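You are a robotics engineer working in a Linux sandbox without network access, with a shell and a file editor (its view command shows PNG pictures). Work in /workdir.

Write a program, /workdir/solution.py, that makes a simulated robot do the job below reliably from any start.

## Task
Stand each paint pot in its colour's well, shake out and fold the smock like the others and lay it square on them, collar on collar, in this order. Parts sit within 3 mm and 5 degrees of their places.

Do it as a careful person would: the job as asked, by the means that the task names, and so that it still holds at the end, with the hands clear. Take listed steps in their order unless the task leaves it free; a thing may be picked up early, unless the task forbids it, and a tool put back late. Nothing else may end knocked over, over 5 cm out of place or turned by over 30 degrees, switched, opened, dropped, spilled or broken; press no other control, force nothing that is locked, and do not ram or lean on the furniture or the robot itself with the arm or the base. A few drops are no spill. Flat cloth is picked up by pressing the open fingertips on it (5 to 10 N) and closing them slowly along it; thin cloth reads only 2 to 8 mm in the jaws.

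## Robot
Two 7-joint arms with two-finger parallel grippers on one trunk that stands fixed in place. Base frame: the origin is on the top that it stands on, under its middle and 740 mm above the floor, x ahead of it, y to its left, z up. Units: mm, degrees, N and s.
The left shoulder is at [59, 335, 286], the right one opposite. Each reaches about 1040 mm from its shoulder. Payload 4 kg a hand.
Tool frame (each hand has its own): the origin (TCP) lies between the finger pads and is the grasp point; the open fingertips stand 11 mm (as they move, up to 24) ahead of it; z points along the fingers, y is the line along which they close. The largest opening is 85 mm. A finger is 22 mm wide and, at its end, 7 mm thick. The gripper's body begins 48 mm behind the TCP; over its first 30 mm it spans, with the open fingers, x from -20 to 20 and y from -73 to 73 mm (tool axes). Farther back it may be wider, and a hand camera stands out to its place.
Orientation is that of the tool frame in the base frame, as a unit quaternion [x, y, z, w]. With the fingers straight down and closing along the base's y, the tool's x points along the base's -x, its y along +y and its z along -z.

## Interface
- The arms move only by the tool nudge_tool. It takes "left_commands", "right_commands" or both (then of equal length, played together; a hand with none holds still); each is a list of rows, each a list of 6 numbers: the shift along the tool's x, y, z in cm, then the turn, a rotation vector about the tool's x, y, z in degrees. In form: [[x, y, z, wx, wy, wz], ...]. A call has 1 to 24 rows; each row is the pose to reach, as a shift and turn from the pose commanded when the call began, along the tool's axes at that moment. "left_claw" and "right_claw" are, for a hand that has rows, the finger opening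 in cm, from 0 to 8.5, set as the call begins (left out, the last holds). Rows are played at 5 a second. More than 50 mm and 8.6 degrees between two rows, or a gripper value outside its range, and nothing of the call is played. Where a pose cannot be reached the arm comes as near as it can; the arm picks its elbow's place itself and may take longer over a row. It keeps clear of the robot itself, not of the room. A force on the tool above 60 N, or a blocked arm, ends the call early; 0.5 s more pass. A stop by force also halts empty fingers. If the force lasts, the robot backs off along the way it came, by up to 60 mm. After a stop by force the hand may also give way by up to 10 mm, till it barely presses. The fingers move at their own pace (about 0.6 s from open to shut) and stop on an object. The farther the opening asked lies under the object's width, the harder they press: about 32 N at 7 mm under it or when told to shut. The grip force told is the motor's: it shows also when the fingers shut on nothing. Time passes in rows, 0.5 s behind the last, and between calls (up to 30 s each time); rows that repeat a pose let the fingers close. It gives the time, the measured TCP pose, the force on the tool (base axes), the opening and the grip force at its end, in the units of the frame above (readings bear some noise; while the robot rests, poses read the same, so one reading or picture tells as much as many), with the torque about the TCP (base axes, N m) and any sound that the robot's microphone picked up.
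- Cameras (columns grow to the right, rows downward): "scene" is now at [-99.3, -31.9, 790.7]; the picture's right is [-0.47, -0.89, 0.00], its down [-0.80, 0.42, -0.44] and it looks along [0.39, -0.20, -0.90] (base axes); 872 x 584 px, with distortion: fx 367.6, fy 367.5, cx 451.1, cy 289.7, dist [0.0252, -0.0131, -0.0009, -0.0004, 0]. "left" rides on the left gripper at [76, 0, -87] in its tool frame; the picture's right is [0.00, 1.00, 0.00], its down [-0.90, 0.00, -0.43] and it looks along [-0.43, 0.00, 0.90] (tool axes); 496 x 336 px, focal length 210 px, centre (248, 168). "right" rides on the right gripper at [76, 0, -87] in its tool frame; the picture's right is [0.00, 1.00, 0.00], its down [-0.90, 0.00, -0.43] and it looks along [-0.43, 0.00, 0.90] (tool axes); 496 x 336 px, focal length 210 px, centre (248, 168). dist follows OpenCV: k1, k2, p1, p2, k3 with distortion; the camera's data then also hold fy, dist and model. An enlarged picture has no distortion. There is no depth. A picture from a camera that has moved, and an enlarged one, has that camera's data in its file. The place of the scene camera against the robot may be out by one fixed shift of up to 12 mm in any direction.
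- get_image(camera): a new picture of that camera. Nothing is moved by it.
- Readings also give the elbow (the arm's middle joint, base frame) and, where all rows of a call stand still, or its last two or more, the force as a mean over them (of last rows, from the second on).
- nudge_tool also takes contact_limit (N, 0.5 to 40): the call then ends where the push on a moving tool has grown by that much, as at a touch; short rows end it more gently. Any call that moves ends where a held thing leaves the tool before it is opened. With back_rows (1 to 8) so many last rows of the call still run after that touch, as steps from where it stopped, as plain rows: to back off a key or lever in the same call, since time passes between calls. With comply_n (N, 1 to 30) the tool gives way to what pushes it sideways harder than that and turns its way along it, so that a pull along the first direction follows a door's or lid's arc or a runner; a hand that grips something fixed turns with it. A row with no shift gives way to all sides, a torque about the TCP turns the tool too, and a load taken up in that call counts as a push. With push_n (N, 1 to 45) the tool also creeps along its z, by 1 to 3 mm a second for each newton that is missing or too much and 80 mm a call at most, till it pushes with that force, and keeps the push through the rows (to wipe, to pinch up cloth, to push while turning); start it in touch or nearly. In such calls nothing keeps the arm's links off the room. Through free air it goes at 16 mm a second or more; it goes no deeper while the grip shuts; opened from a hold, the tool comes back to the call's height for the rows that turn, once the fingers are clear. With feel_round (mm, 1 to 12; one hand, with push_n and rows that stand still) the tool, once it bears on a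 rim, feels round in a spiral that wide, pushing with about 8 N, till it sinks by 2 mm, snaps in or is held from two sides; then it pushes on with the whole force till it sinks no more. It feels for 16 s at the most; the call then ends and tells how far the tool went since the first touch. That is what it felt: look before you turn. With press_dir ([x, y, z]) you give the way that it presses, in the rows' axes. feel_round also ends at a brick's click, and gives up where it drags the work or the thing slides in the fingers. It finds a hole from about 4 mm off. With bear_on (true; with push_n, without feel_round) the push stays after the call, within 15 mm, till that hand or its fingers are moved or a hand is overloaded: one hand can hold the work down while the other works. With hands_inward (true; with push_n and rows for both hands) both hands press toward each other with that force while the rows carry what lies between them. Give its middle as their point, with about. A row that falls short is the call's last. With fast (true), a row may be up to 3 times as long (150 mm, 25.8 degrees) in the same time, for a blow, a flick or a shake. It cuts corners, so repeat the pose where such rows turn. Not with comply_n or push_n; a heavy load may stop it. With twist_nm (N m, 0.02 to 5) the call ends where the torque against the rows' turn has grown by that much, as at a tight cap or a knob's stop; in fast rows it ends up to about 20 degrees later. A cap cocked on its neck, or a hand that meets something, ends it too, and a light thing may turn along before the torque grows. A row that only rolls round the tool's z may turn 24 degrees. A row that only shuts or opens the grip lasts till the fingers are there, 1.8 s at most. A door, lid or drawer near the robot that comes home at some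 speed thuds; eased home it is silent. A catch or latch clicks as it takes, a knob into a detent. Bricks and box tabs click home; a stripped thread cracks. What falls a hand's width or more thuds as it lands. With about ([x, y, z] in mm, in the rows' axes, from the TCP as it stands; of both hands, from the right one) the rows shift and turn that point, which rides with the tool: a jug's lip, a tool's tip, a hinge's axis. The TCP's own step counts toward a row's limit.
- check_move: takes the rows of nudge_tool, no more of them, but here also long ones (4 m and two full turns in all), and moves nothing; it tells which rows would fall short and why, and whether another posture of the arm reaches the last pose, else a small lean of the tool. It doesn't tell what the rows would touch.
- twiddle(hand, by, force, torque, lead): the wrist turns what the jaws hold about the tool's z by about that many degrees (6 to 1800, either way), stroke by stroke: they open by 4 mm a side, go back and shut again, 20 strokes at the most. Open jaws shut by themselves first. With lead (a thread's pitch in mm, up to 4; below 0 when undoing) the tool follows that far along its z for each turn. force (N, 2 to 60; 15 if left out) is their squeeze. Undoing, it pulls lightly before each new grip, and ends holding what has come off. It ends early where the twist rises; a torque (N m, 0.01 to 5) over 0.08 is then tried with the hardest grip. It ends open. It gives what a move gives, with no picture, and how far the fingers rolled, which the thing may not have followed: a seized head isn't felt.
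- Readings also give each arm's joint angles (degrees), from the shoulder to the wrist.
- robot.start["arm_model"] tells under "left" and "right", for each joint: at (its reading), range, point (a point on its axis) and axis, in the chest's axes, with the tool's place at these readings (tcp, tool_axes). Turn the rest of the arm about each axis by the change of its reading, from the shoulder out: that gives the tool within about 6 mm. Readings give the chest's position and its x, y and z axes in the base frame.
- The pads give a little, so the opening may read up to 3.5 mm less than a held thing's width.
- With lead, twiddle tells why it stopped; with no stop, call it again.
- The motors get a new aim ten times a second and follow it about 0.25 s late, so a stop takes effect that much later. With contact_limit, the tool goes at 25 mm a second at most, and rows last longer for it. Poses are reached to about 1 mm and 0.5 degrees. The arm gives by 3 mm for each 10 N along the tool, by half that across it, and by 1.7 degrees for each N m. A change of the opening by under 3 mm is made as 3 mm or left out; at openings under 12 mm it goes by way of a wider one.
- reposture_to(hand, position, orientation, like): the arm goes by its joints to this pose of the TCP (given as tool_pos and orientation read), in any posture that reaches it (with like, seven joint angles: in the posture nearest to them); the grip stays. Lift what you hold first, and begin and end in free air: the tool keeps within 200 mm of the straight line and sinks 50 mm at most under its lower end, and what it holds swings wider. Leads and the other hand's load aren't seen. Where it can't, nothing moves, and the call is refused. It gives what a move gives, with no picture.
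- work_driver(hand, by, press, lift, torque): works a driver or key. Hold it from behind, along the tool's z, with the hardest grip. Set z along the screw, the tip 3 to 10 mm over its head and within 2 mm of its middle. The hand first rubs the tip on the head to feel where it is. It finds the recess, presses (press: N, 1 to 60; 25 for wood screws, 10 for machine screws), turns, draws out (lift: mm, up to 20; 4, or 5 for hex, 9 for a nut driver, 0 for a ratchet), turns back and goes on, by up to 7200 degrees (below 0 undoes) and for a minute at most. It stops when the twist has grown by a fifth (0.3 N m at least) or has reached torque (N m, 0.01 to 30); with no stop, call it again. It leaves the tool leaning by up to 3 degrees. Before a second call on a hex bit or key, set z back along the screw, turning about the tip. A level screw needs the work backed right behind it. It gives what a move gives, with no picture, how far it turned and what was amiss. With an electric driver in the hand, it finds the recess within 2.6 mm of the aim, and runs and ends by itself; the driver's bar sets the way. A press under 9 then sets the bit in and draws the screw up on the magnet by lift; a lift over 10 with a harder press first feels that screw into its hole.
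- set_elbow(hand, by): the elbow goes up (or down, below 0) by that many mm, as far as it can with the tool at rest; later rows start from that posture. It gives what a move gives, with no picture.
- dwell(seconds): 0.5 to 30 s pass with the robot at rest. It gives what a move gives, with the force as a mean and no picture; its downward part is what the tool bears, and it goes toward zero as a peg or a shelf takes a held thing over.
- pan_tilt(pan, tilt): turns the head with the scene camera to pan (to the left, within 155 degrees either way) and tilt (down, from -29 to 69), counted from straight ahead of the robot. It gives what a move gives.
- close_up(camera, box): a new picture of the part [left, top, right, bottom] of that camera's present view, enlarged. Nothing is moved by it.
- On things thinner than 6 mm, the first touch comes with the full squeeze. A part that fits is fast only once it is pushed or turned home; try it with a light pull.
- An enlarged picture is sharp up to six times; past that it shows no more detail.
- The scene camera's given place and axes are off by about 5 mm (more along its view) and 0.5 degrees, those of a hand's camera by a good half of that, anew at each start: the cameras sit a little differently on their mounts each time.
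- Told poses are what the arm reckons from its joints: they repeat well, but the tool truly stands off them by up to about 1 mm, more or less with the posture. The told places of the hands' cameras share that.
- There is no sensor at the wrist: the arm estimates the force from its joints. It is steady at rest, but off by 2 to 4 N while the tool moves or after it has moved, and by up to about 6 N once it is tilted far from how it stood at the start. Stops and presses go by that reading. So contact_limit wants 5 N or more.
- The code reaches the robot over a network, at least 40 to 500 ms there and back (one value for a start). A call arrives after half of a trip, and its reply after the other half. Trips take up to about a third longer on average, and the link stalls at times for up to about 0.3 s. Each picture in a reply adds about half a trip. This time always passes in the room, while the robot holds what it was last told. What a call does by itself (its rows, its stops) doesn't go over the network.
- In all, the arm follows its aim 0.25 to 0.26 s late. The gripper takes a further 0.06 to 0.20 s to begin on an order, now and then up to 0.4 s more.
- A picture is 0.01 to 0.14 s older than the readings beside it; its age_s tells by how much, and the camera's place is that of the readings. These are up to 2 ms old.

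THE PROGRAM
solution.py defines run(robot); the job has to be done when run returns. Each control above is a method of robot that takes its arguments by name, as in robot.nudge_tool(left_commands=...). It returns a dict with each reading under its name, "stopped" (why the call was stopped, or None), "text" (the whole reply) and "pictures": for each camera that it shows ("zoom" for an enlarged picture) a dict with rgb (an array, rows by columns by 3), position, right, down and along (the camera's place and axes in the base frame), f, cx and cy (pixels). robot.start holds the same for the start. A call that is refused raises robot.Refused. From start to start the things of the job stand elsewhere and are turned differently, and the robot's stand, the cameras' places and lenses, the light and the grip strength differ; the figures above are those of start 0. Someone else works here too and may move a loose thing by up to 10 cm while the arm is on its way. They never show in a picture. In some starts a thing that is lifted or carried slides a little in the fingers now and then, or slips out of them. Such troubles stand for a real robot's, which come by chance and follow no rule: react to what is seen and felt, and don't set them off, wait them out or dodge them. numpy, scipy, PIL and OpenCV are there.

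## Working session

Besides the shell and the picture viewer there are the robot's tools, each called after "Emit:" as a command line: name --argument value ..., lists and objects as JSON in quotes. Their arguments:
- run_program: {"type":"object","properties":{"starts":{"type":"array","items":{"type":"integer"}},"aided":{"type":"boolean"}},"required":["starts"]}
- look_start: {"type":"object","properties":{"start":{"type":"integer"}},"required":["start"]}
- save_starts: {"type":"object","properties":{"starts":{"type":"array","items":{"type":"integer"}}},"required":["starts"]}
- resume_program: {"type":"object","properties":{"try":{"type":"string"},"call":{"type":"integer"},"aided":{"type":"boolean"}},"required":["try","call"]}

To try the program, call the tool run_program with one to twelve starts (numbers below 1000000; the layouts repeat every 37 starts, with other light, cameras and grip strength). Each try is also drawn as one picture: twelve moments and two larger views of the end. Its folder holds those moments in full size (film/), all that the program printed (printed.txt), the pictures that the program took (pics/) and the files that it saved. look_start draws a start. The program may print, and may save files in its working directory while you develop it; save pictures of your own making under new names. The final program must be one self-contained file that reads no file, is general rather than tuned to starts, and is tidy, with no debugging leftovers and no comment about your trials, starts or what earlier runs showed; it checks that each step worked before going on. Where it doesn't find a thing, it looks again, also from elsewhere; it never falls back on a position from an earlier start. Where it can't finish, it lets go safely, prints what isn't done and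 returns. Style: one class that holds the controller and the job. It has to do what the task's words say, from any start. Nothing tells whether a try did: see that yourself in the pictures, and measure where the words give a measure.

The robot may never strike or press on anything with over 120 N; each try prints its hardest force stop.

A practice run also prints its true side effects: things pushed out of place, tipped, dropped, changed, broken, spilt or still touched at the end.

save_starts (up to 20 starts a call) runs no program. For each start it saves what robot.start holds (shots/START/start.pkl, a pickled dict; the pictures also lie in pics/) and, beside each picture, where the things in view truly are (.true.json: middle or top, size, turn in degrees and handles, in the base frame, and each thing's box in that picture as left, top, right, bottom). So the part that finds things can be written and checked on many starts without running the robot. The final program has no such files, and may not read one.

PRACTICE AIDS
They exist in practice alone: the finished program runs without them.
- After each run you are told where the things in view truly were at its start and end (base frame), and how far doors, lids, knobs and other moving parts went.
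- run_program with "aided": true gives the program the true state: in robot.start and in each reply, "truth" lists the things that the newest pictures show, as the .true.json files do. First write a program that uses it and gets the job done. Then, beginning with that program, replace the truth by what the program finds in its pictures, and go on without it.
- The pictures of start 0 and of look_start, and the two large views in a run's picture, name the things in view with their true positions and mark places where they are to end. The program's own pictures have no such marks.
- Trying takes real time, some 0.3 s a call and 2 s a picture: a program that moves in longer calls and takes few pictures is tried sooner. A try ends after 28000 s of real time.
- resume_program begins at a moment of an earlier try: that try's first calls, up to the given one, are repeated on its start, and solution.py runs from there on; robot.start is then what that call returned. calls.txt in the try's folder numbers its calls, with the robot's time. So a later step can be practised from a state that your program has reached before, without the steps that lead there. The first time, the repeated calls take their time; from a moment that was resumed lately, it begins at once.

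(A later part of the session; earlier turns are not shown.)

```bash
cd /workdir; for s in 96 107 108 92 105 82 80 102 83 109 94 75; do echo "== $s"; grep -E "NOTE (fit|folded|overhang|span|trail)|LATE|Done|done" runs/046_start$s/log.txt | cut -c1-220; done
```

```text
== 96
NOTE fit [  127.1 -1151.6   105.8] [325.1 193.2] misfit 11.8 hem 184 neck 137 area 293 [ 6.8 90.8 37.1 32.3 -4.5] True False
NOTE span 528.5788988479145
NOTE fit [  29.5 -310.2  315.8] [-151.2  177.8] misfit 3.8 hem -91 neck 206 area 854 [ -1.2 156.  106.   -5.8  -1.2] True False
NOTE span 352.7775416145045
NOTE fit [ 209.8 -210.4  274.5] [-146.   180.8] misfit 3.6 hem 63 neck 78 area 1049 [ -1.4   2.3  -4.2 -12.5  -0.4] True True
NOTE span 358.65557488816086
NOTE fit [ 250.3 -204.   277.5] [-159.1  181.2] misfit 2.3 hem 89 neck 130 area 1123 [ -2.7  -3.7  30.3 -10.8   0.3] False True
NOTE span 487.05965552589765
NOTE fit [  21.6 -622.6   39.8] [-163.6  177.2] misfit 5.4 hem -94 neck 196 area 866 [  0.4 158.7  95.7 -13.5   8.2] True False
NOTE span 527.0963996880638
NOTE fit [  21.4 -318.3  321. ] [-129.2  180.8] misfit 4.0 hem -93 neck 214 area 876 [ -1.  157.7 114.  -14.3  -1.5] True False
NOTE span 325.4491708444061
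NOTE fit [ 221.9 -208.2  273. ] [-186.6  176.8] misfit 4.4 hem 49 neck 83 area 1006 [-0.6 15.5 -8.9  0.2  4.4] False False
NOTE span 360.4690693849563
NOTE fit [ 254.1 -206.1  273.8] [-174.3  179.2] misfit 3.0 hem 84 neck 111 area 1111 [ -2.   -8.6  11.2 -10.8  -2.2] True True
NOTE span 456.25062889769856
NOTE fit [  22.  -623.5   46.5] [-91.3 183.8] misfit 6.3 hem -92 neck 194 area 895 [  1.3 156.8  93.8 -12.4   6.1] True False
NOTE span 527.3716319571276
== 107
NOTE fit [  112.8 -1166.5    97.5] [  99.2 -180. ] misfit 11.7 hem 209 neck 133 area 296 [  6.7 115.7  32.6  32.3  -1.7] True False
NOTE span 470.2495293215653
NOTE fit [  14.8 -333.3  318. ] [-131.2 -181. ] misfit 4.5 hem -92 neck 207 area 885 [ -0.5 156.7 107.4   4.   -0.1] True False
NOTE span 358.4185469836107
NOTE fit [ 195.2 -222.3  278.2] [-123.9 -176.5] misfit 4.1 hem 59 neck 77 area 1035 [-0.9  5.5 -2.9 -8.1  0.5] True True
NOTE span 358.01059005157725
NOTE fit [ 230.9 -219.1  272.2] [-154.5 -180. ] misfit 3.5 hem 77 neck 97 area 1113 [ -1.5 -12.5  -3.  -15.5  -3.3] False True
NOTE folded [ 360.4 -216.3  -88.3] [179.4 434.1] neck 3 bulge 12 fill 0.95
NOTE trail -12 0.194
NOTE folded [364.1  30.1 -87.9] [181.5 219.8] neck 5 bulge 3 fill 0.93
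NOTE folded [362.6  28.2 -87.1] [181.  218.9] neck 5 bulge 2 fill 0.94
NOTE overhang [ 2.5  4.9 14.8  2. ] neck [-12. 111.] 4.6 [ -6.2  -7.9 -14.1  -3.6 -10.  -18.   -1.7]
== 108
NOTE fit [  172.  -1210.3    90.8] [ -39.6 -182.3] misfit 11.4 hem 178 neck 129 area 291 [ 6.4 85.4 29.  23.1 -5.5] True False
NOTE span 474.38230199825375
NOTE fit [  77.  -308.3  315.8] [-196.7 -180.8] misfit 4.0 hem -97 neck 196 area 839 [ -1.  162.5  95.8  -8.7   4.9] True False
NOTE span 355.3941160616414
NOTE fit [ 286.  -223.5  272.2] [-230.7 -180.8] misfit 5.3 hem 59 neck 76 area 1009 [ 0.3  5.5 -2.3 -8.  -1.8] True True
NOTE span 357.8613260226076
NOTE fit [ 321.6 -213.5  272.2] [-233.1 -179.8] misfit 3.4 hem 88 neck 105 area 1129 [ -1.6  -4.5   5.2 -13.3  -2.9] False True
NOTE span 357.7002729273522
NOTE fit [ 310.7 -216.3  269.2] [-242.4 -181.3] misfit 5.1 hem 73 neck 76 area 1016 [ 0.1 -8.2 -2.  10.9 -2.2] True True
NOTE span 358.35184052309296
NOTE fit [ 321.6 -219.4  268.5] [-244.1 -181.8] misfit 3.5 hem 84 neck 90 area 1095 [ -1.5  -8.9  -9.7 -14.8  -2.7] False True
NOTE folded [ 468.9 -217.8  -90.9] [180.8 431.2] neck 0 bulge 8 fill 0.97
NOTE trail -1 0.222
NOTE folded [467.3 100.8 -93.7] [189.4 211.2] neck -3 bulge 3 fill 0.94
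NOTE folded [466.7 101.5 -93.4] [189.4 212.2] neck -2 bulge 2 fill 0.94
NOTE overhang [ 1.3 -6.9 10.7  5.9] neck [-22. 105.] 6.5 [-10.3 -11.  -14.   -8.    0.  -20.   -9.7]
NOTE span 362.7851699866709
NOTE fit [ 461.5 -549.2  161.2] [-224.6 -183.3] misfit 11.3 hem 243 neck -12 area 582 [  6.3 150.2  85.7 143.2   3.4] True False
NOTE span 489.97676301482795
== 92
NOTE fit [-192.  -670.8  342.8] [ 129.4 -169.8] misfit 11.2 hem -157 neck 173 area 291 [  6.2 221.7  72.7   5.1  -5.5] True False
NOTE span 466.4869340609664
NOTE fit [  71.3 -329.2  317.2] [-170.8 -177.8] misfit 4.6 hem -95 neck 186 area 833 [ -0.4 159.8  85.8  -5.4  -0.8] True False
NOTE span 348.34710955589935
NOTE fit [ 280.4 -217.6  274.5] [-207.4 -177.8] misfit 6.2 hem 65 neck 78 area 1010 [ 1.2 -0.2 -4.4 -6.4  1.5] True True
NOTE span 357.6394808507215
NOTE fit [ 299.6 -211.9  274.5] [-219.5 -178.8] misfit 3.2 hem 77 neck 102 area 1105 [ -1.8 -11.8   1.7 -10.   -3.2] False True
NOTE folded [ 465.4 -206.1  -91.5] [177.4 428.4] neck -3 bulge 10 fill 0.97
NOTE trail -1 0.226
NOTE folded [457.5 105.4 -91.8] [181.4 221. ] neck -14 bulge 3 fill 0.96
NOTE folded [458.  105.8 -91.8] [182.4 221. ] neck -13 bulge 3 fill 0.96
NOTE overhang [9.3 6.7 5.7 4.3] neck [  6. 119.] 4.2 [-11.7  -8.    0.2  -5.  -16.  -10.   -9.3]
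NOTE fit [ 297.4 -750.7  103.5] [ -49.2 -159.8] misfit 8.5 hem -27 neck 6 area 367 [ 3.5 92.1 68.1 24.1 -5.5] True False
NOTE span 370.807046919864
== 105
NOTE fit [   83.8 -1195.1    74.2] [-282.9 -199.3] misfit 11.7 hem 189 neck 137 area 292 [ 6.7 95.8 36.8 31.7 -5.5] True False
NOTE span 465.0969815702651
NOTE fit [  84.5 -311.6  314.2] [-202.4 -181.3] misfit 4.2 hem -93 neck 192 area 854 [ -0.8 158.2  92.2 -11.6   1.1] True False
NOTE span 357.0764912739979
NOTE fit [ 299.6 -218.2  270. ] [-240.5 -181.8] misfit 5.6 hem 66 neck 79 area 1006 [ 0.6 -1.4 -5.3 -9.6 -2.8] True True
NOTE span 358.5318092997776
NOTE fit [ 311.3 -217.6  269.2] [-218.5 -178.3] misfit 4.4 hem 85 neck 82 area 1039 [-0.6 -8.1 -8.5  4.9 -3.1] False True
NOTE span 353.2000596089649
NOTE fit [ 316.  -220.7  267. ] [-230.4 -180.3] misfit 3.8 hem 85 neck 69 area 1061 [ -1.2  -7.6   5.1 -15.7  -2.3] True True
NOTE span 357.7192018348526
NOTE fit [ 321.1 -219.6  267.8] [-226.4 -179.3] misfit 5.0 hem 90 neck 87 area 1057 [ -0.   -2.5 -12.5  10.4  -0.9] False True
NOTE span 354.6307172875163
NOTE fit [ 301.8 -224.5  270. ] [-210.3 -178.3] misfit 4.7 hem 84 neck 60 area 1075 [ -0.3  -9.3  14.2 -12.8  -2.3] True True
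NOTE span 358.9272081773325
NOTE fit [ 320.2 -225.1  267.8] [-232.6 -180.3] misfit 6.2 hem 88 neck 87 area 1040 [  1.2  -5.3 -12.7  -4.9   7.7] False True
NOTE span 359.2298458603228
NOTE fit [ 311.5 -212.3  268.5] [-252.7 -182.8] misfit 5.6 hem 69 neck 81 area 977 [ 0.6 -4.2 -6.8 18.3  4.3] True True
NOTE span 528.6935430927557
NOTE fit [  92.  -299.8  318.8] [-205.7 -180.8] misfit 3.5 hem -91 neck 212 area 944 [ -1.5 155.8 111.7 -12.6  -1.7] True False
NOTE span 353.62054733751273
== 82
NOTE fit [-150.8 -721.4  288. ] [ 112.5 -179. ] misfit 11.7 hem -44 neck 48 area 295 [  6.7 108.6  26.  177.9   6.5] True False
NOTE span 475.8123560930965
NOTE fit [  17.1 -328.4  318.8] [-130. -180.] misfit 3.8 hem -94 neck 207 area 923 [ -1.2 159.1 107.  -15.2   1.7] True False
NOTE span 359.3839647761711
NOTE fit [ 188.6 -223.   277.5] [-123.8 -177. ] misfit 4.4 hem 55 neck 89 area 1018 [ -0.6  10.2 -11.3 -12.5   0.2] False True
NOTE span 357.51317446744537
NOTE fit [ 232.7 -224.9  270. ] [-159.4 -180.5] misfit 4.0 hem 75 neck 79 area 1078 [ -1.  -10.5  -4.9 -15.9  -2.8] True True
NOTE span 358.3741694767107
NOTE fit [ 237.1 -226.   270. ] [-151.6 -180. ] misfit 2.6 hem 86 neck 84 area 1083 [ -2.4  -7.5 -10.  -15.4   2.1] False True
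NOTE span 358.3566164116029
NOTE fit [ 237.5 -218.3  270.8] [-162.8 -181. ] misfit 3.2 hem 79 neck 90 area 1093 [ -1.8 -13.8 -10.3 -15.4  -2.8] True True
NOTE span 359.5330846417394
NOTE fit [ 236.3 -223.6  267.8] [-152.2 -180. ] misfit 4.4 hem 83 neck 84 area 1037 [ -0.6 -10.   -9.5   0.9   2.2] False True
NOTE span 359.0612121813103
NOTE fit [ 245.2 -223.1  267.8] [-159.6 -180. ] misfit 5.2 hem 85 neck 56 area 968 [ 0.2 -8.5 18.4 30.2 -0.1] True True
NOTE span 356.4791539092848
NOTE fit [ 209.7 -216.4  274.5] [-148.1 -179.5] misfit 4.3 hem 61 neck 88 area 1025 [ -0.7   3.5 -11.6  -8.6   3.5] False True
NOTE span 486.34327604755697
NOTE fit [  26.9 -295.6  318.8] [-118.1 -179. ] misfit 6.3 hem -78 neck 217 area 956 [  1.3 142.9 116.8 -14.9  -2.1] True False
NOTE span 358.448209417708
NOTE fit [ 141.9 -210.   282.8] [-140.  -179.5] misfit 4.8 hem 5 neck 94 area 899 [-0.2 59.6 -6.2 -8.1  5.1] False True
NOTE span 359.3560770832078
== 80
NOTE fit [ 910.6 -732.4  177. ] [-261.4 -158.8] misfit 10.0 hem 299 neck -19 area 292 [  5.  206.   93.1  67.5  -2.8] True False
NOTE span 444.879496630543
NOTE fit [ 217.4 -240.2  363. ] [-100.1 -135.8] misfit 4.4 hem -93 neck 209 area 869 [ -0.6 158.2 108.8  -5.8   4.6] True False
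NOTE span 353.9148451407317
NOTE fit [262.7 -49.5 325.5] [-121.  -134.8] misfit 8.4 hem 33 neck 81 area 879 [ 3.4 31.7 -7.5 23.4  5.6] True True
NOTE span 282.01610872037094
NOTE fit [260.2  17.6 318. ] [-137.9 -136.8] misfit 4.3 hem 66 neck 97 area 1023 [-0.7 -0.8 -2.5 -7.9  6.1] False False
NOTE span 357.9275626255598
NOTE fit [303.4  12.8 311.2] [-146.7 -137.8] misfit 4.4 hem 86 neck 84 area 1052 [ -0.6  -7.   -9.7 -13.5   6.2] True True
NOTE span 349.38355479742023
NOTE fit [300.4  18.3 316.5] [-116.6 -133.3] misfit 4.1 hem 102 neck 109 area 1160 [ -0.9   9.4   8.7 -14.8  -1.7] False True
NOTE span 358.21667188619534
NOTE fit [296.2   4.3 312.8] [-129.2 -135.3] misfit 3.7 hem 83 neck 72 area 1069 [ -1.3  -9.7   1.8 -15.8  -2.7] True True
NOTE span 351.0047036297185
NOTE fit [300.9  10.1 312.8] [-125.3 -134.8] misfit 4.5 hem 93 neck 85 area 1101 [ -0.5  -0.4 -10.9 -12.3  -2.7] False True
NOTE folded [402.3 118.4 -46. ] [173.5 436.1] neck 1 bulge 4 fill 0.96
NOTE trail 5 0.131
NOTE folded [385.8 118.  -45.9] [175.6 209. ] neck -12 bulge 4 fill 0.95
NOTE folded [385.9 117.5 -46.1] [176.1 209.3] neck -11 bulge 3 fill 0.95
NOTE overhang [ -1.  -10.4   5.    4.2] neck [ 0. 95.] 7.2 [-16.  -21.1 -14.   -4.6 -22.  -10.   -6.3]
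== 102
NOTE fit [ 583.  -762.9   48. ] [-292.9 -163.3] misfit 12.8 hem 67 neck nan area 289 [  7.8  -1.9   nan 218.4  -5.5] True False
NOTE span 468.2174835842663
NOTE fit [ 218.4 -234.9  360. ] [-110.5 -136.8] misfit 3.8 hem -94 neck 196 area 852 [ -1.2 159.1  96.3  -7.2   0.5] True False
NOTE span 333.3726166891285
NOTE fit [316.    5.4 312.8] [-130.1 -135.3] misfit 6.9 hem 97 neck 84 area 1014 [  1.9   4.2 -10.5 -11.7  -3.2] True False
NOTE span 352.4353026006771
NOTE fit [297.9 -14.1 315.8] [-120.8 -134.3] misfit 3.8 hem 77 neck 81 area 1049 [ -1.2 -12.   -7.2 -11.7  -2.3] False True
NOTE folded [407.5 111.6 -45.4] [174.8 434.5] neck 7 bulge 3 fill 0.96
NOTE trail 2 0.134
NOTE folded [388.8 123.8 -45.8] [177.5 208.7] neck 0 bulge 3 fill 0.94
NOTE folded [389.6 123.1 -46. ] [177.7 209.1] neck 2 bulge 4 fill 0.94
NOTE overhang [-2.2 -6.3 10.5  2.2] neck [-14. 105.] 6.3 [-10.5 -14.7 -23.   -6.8  -8.  -20.   -6.9]
== 83
NOTE fit [ 395.8 -546.3  153. ] [-413.1  117.8] misfit 9.9 hem 234 neck -26 area 301 [  4.9 141.3  99.9 100.    1.5] True False
NOTE span 460.9962248337748
NOTE fit [ 92.5 -13.7 314.2] [-187.8  182.8] misfit 6.2 hem -80 neck 185 area 813 [  1.2 144.5  85.4  -6.7   6.7] True False
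NOTE span 343.3416138603347
NOTE fit [284.6  73.1 273.8] [-229.9  179.8] misfit 5.5 hem 56 neck 72 area 988 [0.5 8.9 2.1 1.6 1.4] True True
NOTE span 355.67307201281864
NOTE fit [317.8  75.4 270.8] [-230.1  179.8] misfit 3.5 hem 88 neck 99 area 1114 [ -1.5  -5.2  -1.4 -13.4  -0.1] False True
NOTE folded [472.2  83.4 -91.1] [176.9 433.8] neck -3 bulge 6 fill 0.96
NOTE trail 1 0.005
NOTE folded [462.5 100.1 -90. ] [178.1 201. ] neck -7 bulge 1 fill 0.97
NOTE folded [462.  103.3 -89.6] [180.3 204.5] neck -6 bulge 0 fill 0.94
NOTE overhang [16.8 -2.3  7.2  1.3] neck [ 14. 107.] 3.0 [ -4.2   1.   -5.   -5.   -8.  -22.   -8.3]
NOTE span 355.517758816234
NOTE fit [ 182.1 -379.3   89.2] [-187.2  179.3] misfit 8.5 hem -0 neck -21 area 632 [ 3.5 65.1 95.2 44.5  7.5] True False
NOTE span 518.143865550951
== 109
NOTE fit [  -74.6 -1038.6    72. ] [-155.6 -204.5] misfit 11.9 hem 204 neck 134 area 289 [  6.9 111.4  34.4  33.1  -5.5] True False
NOTE span 447.95484696354765
NOTE fit [  22.8 -159.1  315. ] [-135.7 -182.5] misfit 4.6 hem -88 neck 209 area 893 [ -0.4 152.6 108.9   6.6  -0.8] True False
NOTE span 353.8200513661886
NOTE fit [235.8 -67.  268.5] [-158. -181.] misfit 3.9 hem 79 neck 77 area 1062 [ -1.1 -13.8  -3.2 -14.1  -3. ] True True
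NOTE span 351.34248883863074
NOTE fit [237.4 -74.9 267.8] [-150.4 -180. ] misfit 3.5 hem 86 neck 75 area 1068 [ -1.5  -7.   -0.5 -11.7  -3.3] False True
NOTE folded [371.9 -68.5 -90.8] [169.1 437.3] neck 13 bulge 5 fill 0.96
NOTE trail -5 0.154
NOTE folded [367.5  35.8 -90.6] [168.7 212.6] neck 12 bulge 4 fill 0.95
NOTE folded [368.1  34.7 -90.9] [169.8 209.8] neck 12 bulge 4 fill 0.96
NOTE overhang [-4.2  6.4  4.2 -1.4] neck [-14. 115.] 7.1 [-14.6 -23.   -8.8  -8.   -8.  -14.   -8.7]
== 94
NOTE fit [ -31.4 -945.3   78. ] [ -66.8 -198.8] misfit 11.9 hem 204 neck 132 area 291 [  6.9 111.4  32.3  33.9  -2.4] True False
NOTE span 467.2377572367855
NOTE fit [  7.5 -62.8 313.5] [-123.7 -182.8] misfit 4.0 hem -95 neck 195 area 835 [ -1.  160.2  94.7  -8.4  -1.9] True False
NOTE span 356.0374559908802
NOTE fit [200.1  27.7 273.8] [-143.2 -178.3] misfit 5.8 hem 59 neck 70 area 978 [ 0.8  6.5  4.3 -6.9  2.3] True True
NOTE span 358.18486748187183
NOTE fit [232.   35.1 270.8] [-157.1 -180.3] misfit 3.2 hem 75 neck 89 area 1058 [ -1.8 -10.2 -10.8 -11.3  -3.1] False True
NOTE folded [377.   42.2 -91.8] [174.  427.5] neck 5 bulge 9 fill 0.96
NOTE trail 5 0.148
NOTE folded [360.4  39.7 -93.6] [175.9 220.8] neck 1 bulge 3 fill 0.93
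NOTE folded [360.2  39.7 -93.9] [175.9 220.7] neck 0 bulge 3 fill 0.93
NOTE overhang [-1.3  4.6 16.3  6.4] neck [-18. 115.] 4.9 [ -4.7 -11.  -14.    1.   -4.  -14.   -8.1]
NOTE span 365.14405356131823
NOTE fit [229.8 -74.  240.8] [ -98.2 -179.8] misfit 6.6 hem 119 neck -28 area 705 [  1.6  26.  102.2 107.8   1.8] True False
NOTE span 470.1561252118883
NOTE fit [  16.8 -332.8   45. ] [-128.3 -177.8] misfit 6.8 hem -106 neck 160 area 802 [  1.8 171.2  59.8  11.1   0.8] True False
NOTE span 502.5216069410975
== 75
NOTE fit [  145.7 -1076.7    81. ] [-207.   165.5] misfit 11.5 hem 201 neck 135 area 291 [  6.5 108.3  35.   33.2  -5.5] True False
NOTE span 462.71664703234995
NOTE fit [  66.8 -215.7  316.5] [-167.4  182. ] misfit 5.8 hem -91 neck 192 area 814 [  0.8 155.6  92.4 -13.3  -0.9] True False
NOTE span 329.57703663046135
NOTE fit [ 270.3 -133.   276. ] [-210.8  181. ] misfit 8.0 hem 59 neck 77 area 935 [ 3.   5.7 -3.1 10.7 -2.2] True False
NOTE span 280.4809343622694
NOTE fit [285.5 -84.9 273.8] [-239.9  177. ] misfit 7.8 hem 53 neck 104 area 915 [ 2.8 12.4  4.4 -7.6  2.9] True False
NOTE span 295.3372545201587
NOTE fit [271.2 -87.1 274.5] [-219.7  179.5] misfit 6.3 hem 54 neck 86 area 956 [  1.3  10.6 -12.5 -10.6   5. ] True False
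NOTE span 359.0055238329438
NOTE fit [ 315.5 -131.5  267. ] [-217.4  179.5] misfit 3.9 hem 98 neck 89 area 1129 [ -1.1   5.1 -11.  -15.   -3.6] False True
NOTE span 357.6809517313062
NOTE fit [ 302.3 -122.4  267.8] [-218.3  180. ] misfit 3.3 hem 83 neck 74 area 1067 [ -1.7 -10.    0.4 -16.1   2. ] True True
NOTE span 357.47539531332814
NOTE fit [ 304.9 -121.9  268.5] [-226.   178.5] misfit 3.8 hem 82 neck 90 area 1085 [ -1.2 -11.   -9.9 -13.2  -0.3] False True
NOTE folded [ 461.  -117.   -91.4] [171.9 433.8] neck 3 bulge 7 fill 0.96
NOTE trail 3 0.223
NOTE folded [449.7 101.8 -90.7] [175.  212.7] neck 1 bulge 2 fill 0.95
NOTE folded [450.5 102.8 -91. ] [174.9 215.5] neck 1 bulge 2 fill 0.94
NOTE overhang [ 5.1 -5.1  6.9  1.1] neck [  2. 109.] 6.1 [-14.1 -11.   -6.5  -5.  -20.  -20.   -6.7]
```

```bash
cd /workdir; wc -l src/*.py; cat src/d_cloth.py
```

```text
  393 src/a_head.py
  304 src/b_core.py
  403 src/c_pots.py
  528 src/d_cloth.py
    9 src/z_note.py
 1637 total

    # ---------------------------------------------------------------- finding the smocks

    def overlook(self, point, yaw=0):
        """A close view of what lies round a point, from straight above with the right hand's camera."""
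        self.park('left')
        self.travel('right', self.view_pose('right', np.r_[point, 0], 560, bearing(self.forward) + yaw), 85, 200)
        return self.look('right')

    def cloth_patches(self, picture, height, pile=None):
        """Plane points, where the picture shows the table off the holder and a pile, and the patches of cloth there."""
        points = grid(picture['position'], 520, 3)
        tones = sample(picture, lifted(points, height))
        known = np.isfinite(tones[..., 0]) & self.on_table(points, 2) & (self.off_holder(points) > 9)
        if pile is not None:
            known &= outside(points, pile, FOLDED) > 20
        cloth = tidy(tidy(yellow(tones) & known, 0, 1), 3, 1)
        return points, known, [patch for patch in blobs(cloth) if patch.sum() > 250]

    def find_pile(self):
        """Finds the pile's middle and the heading of its collars; true if found."""
        places = [self.holder() + self.spot(80, aside) for aside in (-730, -560, -880)]
        for place in places if self.pile is None else [self.pile[:2]] + places:
            picture = self.overlook(place, -90)
            points, _, patches = self.cloth_patches(picture, PILE_TOP)
            self.keep('pile', picture, centre=place, z=PILE_TOP)
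            for patch in patches + [part for patch in patches for part in blobs(tidy(patch, 0, 15))]:
                middle, size, angle = cv2.minAreaRect(points[patch].astype(np.float32))
                if (patch.sum() * 9 > 0.85 * np.prod(size) and norm(np.sort(size) - FOLDED - 10) < 45
                        and (self.smock is None or norm(self.smock - middle) > 100)):
                    frames = [np.r_[middle, wrap(angle + 90 * (size[1] > size[0]) + turn)] for turn in (0, 180)]
                    if self.pile is None:
                        zoom = self.enlarge('right', picture, np.r_[middle, PILE_TOP], 140)
                        frame = max(frames, key=lambda frame: seams(zoom, frame))
                    else:
                        frame = min(frames, key=lambda frame: abs(wrap(frame[2] - self.pile[2])))
                    # The thin neck hardly shows, so the middle is measured from the fold.
                    self.pile = np.r_[placed([0, np.clip(FOLDED[1] - 4 - max(size), 0, 12) / 2], frame), frame[2]]
                    self.note('pile', self.pile, size)
                    return True
        return False

    def bench(self):
        """The free stretch of table between the pots and the pile: its left and right end and its depth."""
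        corners = placed(grid((0, 0), 1, 2).reshape(-1, 2) * (FOLDED / 2 + 20), self.pile)
        depth = self.far - self.shoulder['right'][:2] @ self.forward - 88
        return self.holder() @ self.leftward - 105, (corners @ self.leftward).max(), depth

    def find_smock(self, height=8):
        """The points of the loose smock, those of its outline, and the picture of it; None if not found."""
        left, right, _ = self.bench()
        bench = self.spot(self.far - 210, (left + right) / 2)
        places = [self.smock, self.pile[:2] - 300 * self.forward, bench, bench - 300 * self.forward, self.lane()]
        for point in [place for place in places if place is not None]:
            for _ in range(3):
                behind = abs(wrap(bearing(point - self.shoulder['right'][:2]) - bearing(self.forward))) > 70
                picture = self.overlook(point, -90 * behind)
                points, known, patches = self.cloth_patches(picture, height, self.pile)
                if not patches:
                    break
                self.smock = points[patches[0]].mean(0)
                if norm(self.smock - point) < 90:
                    self.keep('smock', picture, pile=self.pile, centre=self.smock, z=height)
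                    return points[patches[0]], outline_of(points, known, patches[0]), picture
                point = self.smock
        return None

    def folded_to(self, length, height):
        """Points, frame (at the left end) and size of the smock if it is an oblong of this length, else None."""
        found = self.find_smock(height)
        if not found:
            return None
        cells = found[0]
        frame, size = boxed(cells, bearing(-self.leftward))
        bulge, fill = abs(local(cells, frame)[:, 0]).max() - size[0] / 2, len(cells) * 9 / np.prod(size)
        self.note('folded', frame, size, 'neck %.0f bulge %.0f fill %.2f' % (local(neck_middle(cells, frame, -1), frame)[0], bulge, fill))
        square = (abs(size - [PACKAGE[0], length]) < [19, 22]).all() and bulge < 17 and fill > 0.83
        return (cells, frame, size) if square else None

    def lies_square(self, leeway):
        """Whether the smock on the pile is smooth, keeps to the pile's edges and has its collar on theirs."""
        picture = self.overlook(self.pile[:2], -90)
        top = PILE_TOP + 17
        points, _, patches = self.cloth_patches(picture, top)
        self.keep('final', picture, centre=self.pile[:2], z=PILE_TOP + 17, reach=180)
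        if not patches:
            return False
        cells = points[patches[0]]
        edges = sides(local(cells, self.pile), range(-85, 100, 5))
        neck, clearness = find_collar(picture, self.pile, top)
        widths, creases = edges.sum(1), wrinkles(patch_tones(picture, self.pile, [0, -15], [68, 50], top))
        flaws = np.r_[outside(cells, self.pile, FOLDED).max() - 21, widths.max() - FOLDED[0] - 23,
                      widths.max() - widths[:4].mean() - 32, (edges - np.median(edges, 0)).max() - 11,
                      abs(neck - [0, NECK_ON_PILE]) - 22, 2 * creases - 16]
        self.note('overhang', np.r_[local(cells, self.pile).max(0), -local(cells, self.pile).min(0)] - np.tile(FOLDED / 2, 2), 'neck', neck, round(clearness, 1), flaws)
        return clearness > 1.5 and (flaws < leeway).all()

    # ---------------------------------------------------------------- handling cloth

    def pinch_is_free(self, p):
        """Whether the open hand at a pose keeps clear of the pots, their holder, the pile and the wall."""
        points = hand_points(p, 45)
        holder = np.maximum(self.off_holder(points[:, :2]), points[:, 2] - HOLDER_TOP).min()
        pile = np.maximum(outside(points[:, :2], self.pile, PILE_BOARD), points[:, 2] - PILE_TOP).min()
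        return min(self.room(p, 45, None) - 8, holder - 3, pile - 3, self.wall_room(p)) > 0

    def pinch_poses(self, hand, point, closing, later=(np.zeros(6),)):
        """Costs and poses for a pinch with the jaws closing about along a heading.

        The wrist must be able to follow some later shifts and turns, each with its lean.
        """
        options = []
        for twist, side, pitch in itertools.product(range(-60, 61, 15), (90, -90), range(-32, 33, 8)):
            p = pose(point, point[2], closing + twist + side, heading(closing + twist + side) * pitch)
            roll = self.posture(hand, p)[3]
            rolls = [roll + q[3] + wrap(self.posture(hand, np.r_[p[:4], 0, 0] + q)[3] - roll - q[3]) for q in later]
            if abs(roll) < 140 and np.abs(rolls).max() < 155:
                if self.in_reach(hand, p) and self.in_reach(hand, p + [0, 0, 40, 0, 0, 0]) and self.pinch_is_free(p):
                    options.append((abs(twist) / 15 + abs(pitch) / 10 + abs(roll) / 200 + heading(p[3]) @ self.leftward / 2, p))
        return options

    def pinch_at(self, grips, opening):
        """Pinches with each hand at its grip (the arguments of pinch_poses); true if all hold."""
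        choices = itertools.product(*(self.pinch_poses(h, *grip) for h, grip in grips.items()))
        for choice in sorted(choices, key=lambda choice: sum(cost for cost, _ in choice))[:4000]:
            poses = {h: p for h, (_, p) in zip(grips, choice)}
            if len(poses) == 1 or self.gap(poses) > ARM_GAP:
                self.note('pinch', poses)
                if self.pinch(poses, opening):
                    return True
                break
        self.put_down()
        return False

    def pinch(self, poses, opening):
        """Presses open fingertips on the cloth and shuts them; true if each hand has some."""
        ways = {}
        for hand, p in poses.items():
            self.raise_elbow(hand)
            here = self.where(hand)
            ways[hand] = [pose(here, max(here[2], 130), here[3], here[4:]), pose(p, 130, p[3], p[4:]), p + [0, 0, 22, 0, 0, 0]]
        if not self.move(ways, dict.fromkeys(poses, opening)):
            return False
        self.move(poses, step=8, contact_limit=10)
        for _ in range(5):
            self.grip(dict.fromkeys(poses), 3, push_n=7)
            if min(self.state[h + '_wrist_force'][2] for h in poses) > 4:
                break
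        self.grip(dict.fromkeys(poses, 0), 2, push_n=7)
        return self.holds_cloth(*poses)

    def holds_cloth(self, *hands):
        return all(0.9 < self.width(hand) < 25 for hand in hands)

    def release(self, way=np.zeros(2)):
        """Lets the cloth go, strokes its end down along a way and lifts the hands off it."""
        hands = [h for h in HANDS if self.width(h) < 25]
        if hands:
            self.grip(dict.fromkeys(hands, 30), 2)
            steps = [np.r_[way * length, rise, 0, 0, 0] for length, rise in ((30, 4), (40, 30), (40, 110))]
            self.move({h: list(self.where(h) + steps) for h in hands}, step=28)

    def put_down(self, way=np.zeros(2)):
        """Lets the cloth go; if it is still up in the air, it is first laid on the bench."""
        high = [h for h in HANDS if self.holds_cloth(h) and self.where(h)[2] > 130]
        if high:
            for hand in set(HANDS) - set(high):
                self.park(hand)
            left, _, depth = self.bench()
            here = np.mean([self.where(h)[:3] for h in high], 0)
            marks = [np.r_[self.spot(self.far - back, left - 230), z] for back, z in ((80, max(here[2], 300)), (min(depth, 320), 70))]
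            self.move({h: [self.where(h) + np.r_[mark - here, 0, 0, 0] for mark in marks] for h in high})
            self.smock = self.spot(self.far - 200, left - 230)
        self.release(way)

    def carry(self, ahead, heights, span, middle, yaws, lean=0):
        """Poses of both hands, this far apart along the table, at their places past its edge and their heights."""
        ahead, heights = np.broadcast_to(ahead, 2), np.broadcast_to(heights, 2)
        return {h: pose(self.spot(self.far + ahead[i], middle + (0.5 - i) * span), heights[i], yaws[i], lean * self.forward)
                for i, h in enumerate(HANDS)}

    def follow(self, stations, **options):
        return self.move({h: [station[h] for station in stations] for h in HANDS}, **options)

    # ---------------------------------------------------------------- shaking out

    def tip_grip(self, hand, cells, origin, size=30):
        """The pinch at the cloth's farthest tip from a point, of those that a hand can reach."""
        for cell in cells[np.argsort(-norm(cells - origin))[::max(25, len(cells) // 60)]]:
            tip = cells[norm(cells - cell) < size].mean(0)
            grip = lifted(tip, 7), bearing(tip - origin) + 90
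            if self.on_table(tip, 12) and self.pinch_poses(hand, *grip):
                break
        return {hand: grip}

    def take_ends(self, grip, middle):
        """Lifts the smock off its middle by one grip, trails it and takes its farthest tip as well; true if both hold."""
        left, _, _ = self.bench()
        if not self.pinch_at(grip, 45):
            return False
        base, along = self.shoulder['right'][:2], bearing(self.forward)
        start = self.spot(self.far - 90, left + 65)
        way = [pose(middle, self.where('right')[2] + 300, self.where('right')[3])]
        for angle in np.linspace(bearing(middle - base), bearing(start - base), 4)[:-1]:
            way.append(pose(base + heading(angle) * np.clip(norm(middle - base), 380, 500), 620, angle))
        self.move({'right': way + [pose(start, 600, along - 30)]})
        self.move({'right': [pose(start, 400, along - 60), pose(self.spot(self.far - 150, left - 455), 200, along - 90)]})
        self.smock = self.spot(self.far - 150, left - 200)
        if self.holds_cloth('right'):
            self.travel('left', self.view_pose('left', np.r_[self.spot(self.far - 140, left - 110), 0], 450, along - 90), 85)
            picture = self.look('left')
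            self.keep('tail', picture, pile=self.pile, centre=self.smock, cam='left')
            points, _, patches = self.cloth_patches(picture, 8, self.pile)
            if patches:
                return self.pinch_at(self.tip_grip('left', points[patches[0]], self.where('right')[:2]), 45)
        self.put_down()
        return False

    def shake_out(self, middle, rise, longest):
        """Lifts the smock past the table's edge, pulls it taut and shakes it; gives the span and yaws, or None."""
        first, second = (self.where(h) for h in HANDS)
        turn = wrap(bearing(self.leftward) - bearing(first[:2] - second[:2]))
        yaws = [first[3] + turn, second[3] + turn]
        span = norm(first[:3] - second[:3]) - 15
        self.move({h: pose(p, max(p[2], 150), p[3]) for h, p in zip(HANDS, (first, second))})
        for ahead, height in ((-60, 400), (55, 420)):
            if not self.holds_cloth(*HANDS):
                return None
            self.follow([self.carry(ahead, height + rise, span, middle, yaws)])
        self.follow([self.carry(55, 420 + rise, longest, middle, yaws)], step=6, contact_limit=5)
        span = norm(self.where('left')[:2] - self.where('right')[:2]) - 10
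        self.follow([self.carry(55, 420 + rise, span, middle, yaws)])
        self.note('span', span)
        if self.holds_cloth(*HANDS):
            swings = [np.r_[self.forward * 55, -25, 0, 0, 0], np.r_[self.forward * -25, 15, 0, 0, 0]]
            self.play({h: [self.where(h) + s for s in swings * 3] + [self.where(h)] * 5 for h in HANDS}, fast=True)
        return (span, yaws) if self.holds_cloth(*HANDS) else None

    def lay_open(self):
        """Shakes out the smock that both hands hold by its ends and draws it in over the table's edge."""
        left, right, depth = self.bench()
        middle = left - 255
        held = self.shake_out(middle, np.zeros(2), 540)
        if held:
            span, yaws = held
            end = -min(depth, 360)
            short = min(span, left - right - 30)
            self.follow([self.carry(40, 230, span, middle, yaws), self.carry(-170, 200, span, middle, yaws),
                         self.carry(end + 20, 70, span, middle, yaws),
                         self.carry(end, 14, short, min(middle + (span - short) / 2, left - 15 - short / 2), yaws)], step=35)
< truncated lines 257-279 >
...self.bench()
        rise = np.array([0, abs(local(self.where('right')[:2], frame)[0]) - 138])
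        middle = np.clip(right + 251, left - 205, left - 183)
        held = self.shake_out(middle, rise, 370)
        if held:
            span, yaws = held[0] - 16, held[1]
            fold = max(-355, -depth)
            self.follow([self.carry(40, 230 + rise, span, middle, yaws), self.carry(-170, 200 + rise, span, middle, yaws),
                         self.carry(fold, 95 + 1.3 * rise, span, middle, yaws)], step=35)
            flap = rise + [28, 0]
            self.follow([self.carry(fold, 48 + rise, span, middle, yaws, -5),
                         self.carry(fold + 23 + flap, 32 + flap / 3, span, middle, yaws, -28),
                         self.carry(fold + 38 + flap, 18, span, middle, yaws, -35)], step=18)
            self.smock = self.spot(self.far + fold + 150, middle - 40)
        taut = bool(held) and held[0] > 335 and self.holds_cloth(*HANDS)
        self.put_down(self.forward)
        return taut

    # ---------------------------------------------------------------- folding

    def trailed(self, frame, edges):
        """A strip's frame, turned about the hem to where the head sees the edges of its collar end."""
        flat = grid((0, 0), 1, 1 / 150) * [150, 45] + [0, SHOULDERS]
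        points = lifted(placed(flat, frame), 8)
        picture = self.enlarge('scene', self.look('scene'), points[150, 150], 130)
        self.keep('trail', picture, frame=frame, edges=edges, cam='scene')
        share = tidy(yellow(sample(picture, points)), 2, 2).mean(1)
        slope = np.gradient(cv2.GaussianBlur(share, (1, 0), 1, sigmaY=3).ravel())
        shifts = np.arange(-36, 37)
        match = np.interp(shifts - edges[1], flat[:, 0, 0], slope) - np.interp(shifts + edges[0], flat[:, 0, 0], slope)
        self.note('trail', shifts[match.argmax()], match.max().round(3))
        return frame - [0, 0, np.degrees(shifts[match.argmax()] / SHOULDERS) * (match.max() > 0.05)]

    def fold_over(self, frame, goal, line, height, edges=None):
        """Draws the pinched smock from its frame to another and folds what is held over a line; true if the hands held on.

        The line (offset, heading) is given in the smock's frame. If its edges are given, the fold follows them.
        """
        first = {h: self.where(h) for h in HANDS}
        drawn = {h: pose(placed(local(p[:2], frame), goal), 35, p[3] + wrap(goal[2] - frame[2])) for h, p in first.items()}

        def station(share, rise, lean):
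            ways = {h: placed(mirrored(local(p[:2], goal), *line)[0], goal) - p[:2] for h, p in drawn.items()}
            return {h: pose(drawn[h][:2] + share * way, height + rise * norm(way) / 2, drawn[h][3], -lean * way / norm(way))
                    for h, way in ways.items()}

        self.follow([{h: pose(0.9 * p[:2] + 0.1 * drawn[h][:2], 35, p[3], p[4:]) for h, p in first.items()}, drawn], step=30)
        self.follow([station(0.2, 0.5, 0)], step=22)
        if edges is not None:
            goal = self.trailed(goal, edges)
        self.follow([station(0.5, 0.7, 10), station(0.8, 0.4, 28), station(1, 0, 35)], step=22)
        held = self.holds_cloth(*HANDS)
        self.release(heading(bearing(self.where('right')[:2] - drawn['right'][:2])))
        return held

    def lane(self):
        """Where the collar end is to lie when the smock is folded: between the holder and the table's edge."""
        ahead = self.far - 118
        shoulder = self.shoulder['left'][:2]
        return self.spot(ahead, shoulder @ self.leftward - np.sqrt(595 ** 2 - (ahead - shoulder @ self.forward) ** 2))

    def fold_far_side(self, frame, crease, neck):
        """Folds in the held side of a smock whose near side is folded in, and draws it in line with the lane."""
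        taper = np.degrees((np.clip(2 * neck + 14, PACKAGE[0] - 2, PACKAGE[0] + 8) - HEM_WIDTH) / 2 / 340)
        hem = frame[:2] - (mirrored(frame[:2], *crease)[1] + HEM_WIDTH / 2) * heading(crease[1])
        goal = np.r_[hem + self.forward * ((self.lane() - hem) @ self.forward), bearing(-self.leftward)]
        self.smock = placed([0, PACKAGE[1]], goal)
        return self.fold_over(np.r_[hem, crease[1] + 90 + taper], goal, (HEM_WIDTH / 2 + 11, 180 + taper), 18)

    def fold_sides(self):
        """Shakes the smock out and lays it anew till it is flat and face down, then folds its sides in; true if done."""
        taut, misses, lays = False, 0, 0
        for turn in range(18):
            found = self.find_smock()
            if not found:
                return False
            self.memo()
            cells, outline, picture = found
            frame, crease, misfit = fit_smock(outline, straight_side(cells, bearing(-self.forward)))
            side = min((1, -1), key=lambda s: mirrored(placed([[160 * s, 0], [190 * s, 338]], frame), *crease)[1].max())
            hem, neck = -mirrored(np.array([placed([0, 25], frame), neck_middle(cells, frame, side)]), *crease)[1]
            tucked = max(norm(cells - tip).min() for tip in placed(HALF_OUTLINE[6] * [[1, 1], [-1, 1]], frame))
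            body = patch_tones(picture, frame, [70 * side, 135], [60, 95], 8)
            flaws = np.array([misfit - 5, abs(hem - 79) - 14, abs(neck - 87) - 13, tucked - 17, wrinkles(body) - 5.5])
            self.note('fit', frame, np.array(crease), 'misfit %.1f hem %.0f neck %.0f area %.0f' % (misfit, hem, neck, len(cells) * .09), flaws, paint(body).sum() > 35, taut)
            spread = sleeve_misfit(outline, frame, side) < 20 and len(cells) * 9 > 70000 and misses < 2
            ready = taut and (flaws < turn * np.array([0.1, 0.6, 0.6, 1, 0.25])).all() and paint(body).sum() < 35
            if not spread or heading(frame[2]) @ self.leftward > 0 or lays > 6 and not ready:
                # A sleeve's tip is wanted. While none shows, the ends are swapped, which lets it fall out.
                origin = placed([-200 * side, 0], frame) if spread else cells.mean(0) - 300 * self.leftward * (len(cells) * 9 > 45000)
                taut, lays = False, 0
                held = self.take_ends(self.tip_grip('right', cells, origin, 32 + 10 * misses), cells.mean(0))
                if held:
                    self.lay_open()
            else:
                held = self.pinch_at(self.side_grips(cells, frame, side), 30)
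                if held and ready:
                    return self.fold_far_side(frame, crease, neck)
                if held:
                    taut, lays = self.lay_side(frame), lays + 1
            misses = 0 if held else misses + 1
        return False

    def end_grips(self, cells, frame, height, later):
        """The pinches at both corners of a folded smock's end (the frame's origin); the left hand takes the far one."""
        flat = local(cells, frame)
        edges = np.percentile(flat[flat[:, 1] < 40, 0], [3, 97])
        corners = edges.mean() + np.clip(np.ptp(edges) / 2 - 4, 66, 72) * np.array([-1, 1])
        points = placed([[side, flat[abs(flat[:, 0] - side) < 8, 1].min(initial=20) + 8] for side in corners], frame)
        points = sorted(points, key=lambda point: -point @ self.forward)
        return {h: (lifted(point, height), frame[2], later) for h, point in zip(HANDS, points)}

    def fold_hem(self):
        """Draws the strip into the lane and folds its hem up toward the collar; true if done."""
        for _ in range(3):
            strip = self.folded_to(HALF_OUTLINE[:, 1].max(), 8)
            if not strip:
                return False
            self.memo()
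            cells, frame, size = strip
            if not abs(local(neck_middle(cells, frame, -1), frame)[0]) < 20:
                return False
            goal = np.r_[self.lane() + size[1] * self.leftward, bearing(-self.leftward)]
            crease = size[1] - PACKAGE[1] - 14
            later = [pose(placed([0, along], goal) - frame[:2], 0, 0, lean * self.leftward) for along, lean in ((0, 0), (2 * crease, 35))]
            if self.pinch_at(self.end_grips(cells, frame, 10, later), 30):
                self.smock = self.lane() + self.leftward * PACKAGE[1] / 2
                edges = sides(local(cells, frame), range(SHOULDERS - 45, SHOULDERS + 46, 10)).mean(0)
                return self.fold_over(frame, goal, (crease, 90), 26, edges)
        return False

    # ---------------------------------------------------------------- piling

    def push_board(self, goal, side, gap):
        """Pushes the pile's board toward a frame by a long edge, going down this far behind it.

        Both open fingers push, which steers it. Where that is out of reach, the shut fingers push it a short way.
        """
        def behind(frame, distance, z):
            way = side * heading(frame[2] + 90)
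            return pose(frame[:2] - way * (PILE_BOARD[0] / 2 + 11 + distance), z, bearing(-way), lean * way)

        opening, low = 85, -9
        for lean in (8, 0, -8):
            if self.in_reach('right', behind(self.pile, gap, 20)):
                break
        else:
            opening, low, goal = 0, 8, np.r_[placed([-110 * side, 0], self.pile), self.pile[2]]
        self.travel('right', behind(self.pile, gap, 130), opening, 170)
        self.move({'right': behind(self.pile, gap, low + 30)}, step=22, contact_limit=15)
        if self.move({'right': behind(self.pile, gap, low)}, step=8, contact_limit=10):
            frames = steered(self.pile, goal, side)
            self.move({'right': [behind(frame, 0, low) for frame in frames]}, step=17)
            self.pile = frames[-1]
        self.move({'right': [behind(self.pile, gap, self.where('right')[2] + 3), behind(self.pile, gap + 15, 170)]})

    def slide_pile(self, goal):
        """Slides the pile on its board along the table to a frame; true if it is seen there."""
        side = np.sign((goal[:2] - self.pile[:2]) @ heading(self.pile[2] + 90))
        for gap in (15, 15, 15, 6, 24):
            if side * (goal[:2] - self.pile[:2]) @ heading(goal[2] + 90) < 25:
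                break
            self.push_board(goal, side, gap)
            if not self.find_pile():
                return False
        return abs(local(self.pile[:2], goal)[0]) < 35 and abs(wrap(self.pile[2] - goal[2])) < 22

    def landing(self, frame, size):
        """Where the pile is to stand for both hands to reach it, beside the folded smock."""
        aside = min(placed([0, size[1]], frame) @ self.leftward - 140, self.holder() @ self.leftward - 265)
        ahead = max(self.pile[:2] @ self.forward, self.shoulder['right'][:2] @ self.forward + 280)
        return np.r_[self.spot(min(ahead, self.far - 135), aside), bearing(-self.forward)]

    def turn_onto_pile(self, frame, size, turn):
        """Lifts the smock that is held by its fold (the frame's origin), turns it and draws it onto the pile."""
        first = {h: self.where(h) for h in HANDS}
        span = norm(first['left'][:2] - first['right'][:2]) + 2

        def station(middle, z, angle, lean=0):
            return {h: pose(middle + side * span / 2 * heading(frame[2] + 90 + angle), z, first[h][3] + angle * (1 - 30 / turn),
                            lean * heading(frame[2] + angle)) for h, side in zip(HANDS, (1, -1))}

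        outward = -heading(self.pile[2])
        top, near, end = placed([0, 140], frame), self.pile[:2] - 150 * outward, size[1] / 2 - 33
        lift = [station(placed([0, along], frame), z, 0) for along, z in ((25, 70), (70, 150), (130, 230), (140, 300))]
        swing = [station(top + share * (near - top), 305, turn * min(1, 1.5 * share)) for share in (1 / 3, 2 / 3, 1)]
        lay = [station(self.pile[:2] + along * outward, PILE_TOP + z, turn, lean) for along, z, lean in (
            (-150, size[1] - 30, 0), (-105, size[1] - 35, 0), (end - 115, 140, 0), (end - 55, 90, 12), (end - 15, 45, 25), (end, 20, 30))]
        self.follow(lift + swing, step=42)
        self.follow(lay, step=26)
        held = self.holds_cloth(*HANDS)
        self.release(outward)
        self.smock = None
        return held

    def stack(self, leeway):
        """Lays the folded smock on the pile, which stands beside it; true if it lies square there."""
        for _ in range(3):
            package = self.folded_to(PACKAGE[1], 28)
            if not package:
                return False
            self.memo()
            cells, frame, size = package
            turn = wrap(self.pile[2] - frame[2] + 180)
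            later = [pose(placed([0, 60], self.pile) - frame[:2], 0, turn - 30)]
            if self.pinch_at(self.end_grips(cells, frame, 20, later), 45):
                return self.turn_onto_pile(frame, size, turn) and self.lies_square(leeway)
        return False

    def take_off_pile(self):
        """Takes the smock back from the pile, unless most of it is seen beside it."""
        for _ in range(3):
            found = self.find_smock()
            if found and len(found[0]) * 9 > 15000:
                return
            middle = placed([0, 40], self.pile)
            if self.take_ends({'right': (lifted(middle, PILE_TOP + 15), self.pile[2])}, middle):
                self.lay_open()
                return

    def put_smock_away(self):
        """Shakes out, folds and piles the smock, anew if it comes out untidy; gives what isn't done."""
        if not self.find_pile():
            return ['the pile was not found, so the smock is not folded']
        home = self.pile
        for attempt in range(ATTEMPTS):
            if attempt:
                self.take_off_pile()
            package = self.fold_sides() and self.fold_hem() and self.folded_to(PACKAGE[1], 28)
            stacked = package and self.find_pile() and self.slide_pile(self.landing(*package[1:])) and self.stack(attempt)
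            self.memo()
            self.slide_pile(home)
            away = norm(self.pile[:2] - home[:2])
            if stacked or away > 80:
                break
        return ['the smock does not lie neatly folded on the pile'] * (not stacked) + ['the pile is out of place'] * int(away > 50)

    # ---------------------------------------------------------------- the job

    def run(self):
        if not self.survey():
            print('Not done: the table and the wells were not found, so nothing was moved.')
            return
        for hand in HANDS:
            self.unwind(hand)
        self.find_wall(self.look('left'))
        self.note('wall', self.left, self.holder() @ self.leftward + 530)
        undone = ['the smock is not folded']
        if all(self.calibrate(hand) or self.calibrate(hand) for hand in HANDS) and self.stand_pots():
            undone = self.put_smock_away()
            if self.check_wells(COLOURS):
                self.stand_pots()
        undone += [f'the {colour} pot is not in its well' for colour in COLOURS if colour not in self.seated]
        for hand in HANDS:
            self.park(hand)
        print(f'Not done: {"; ".join(undone)}.' if undone else 'Done.')
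```

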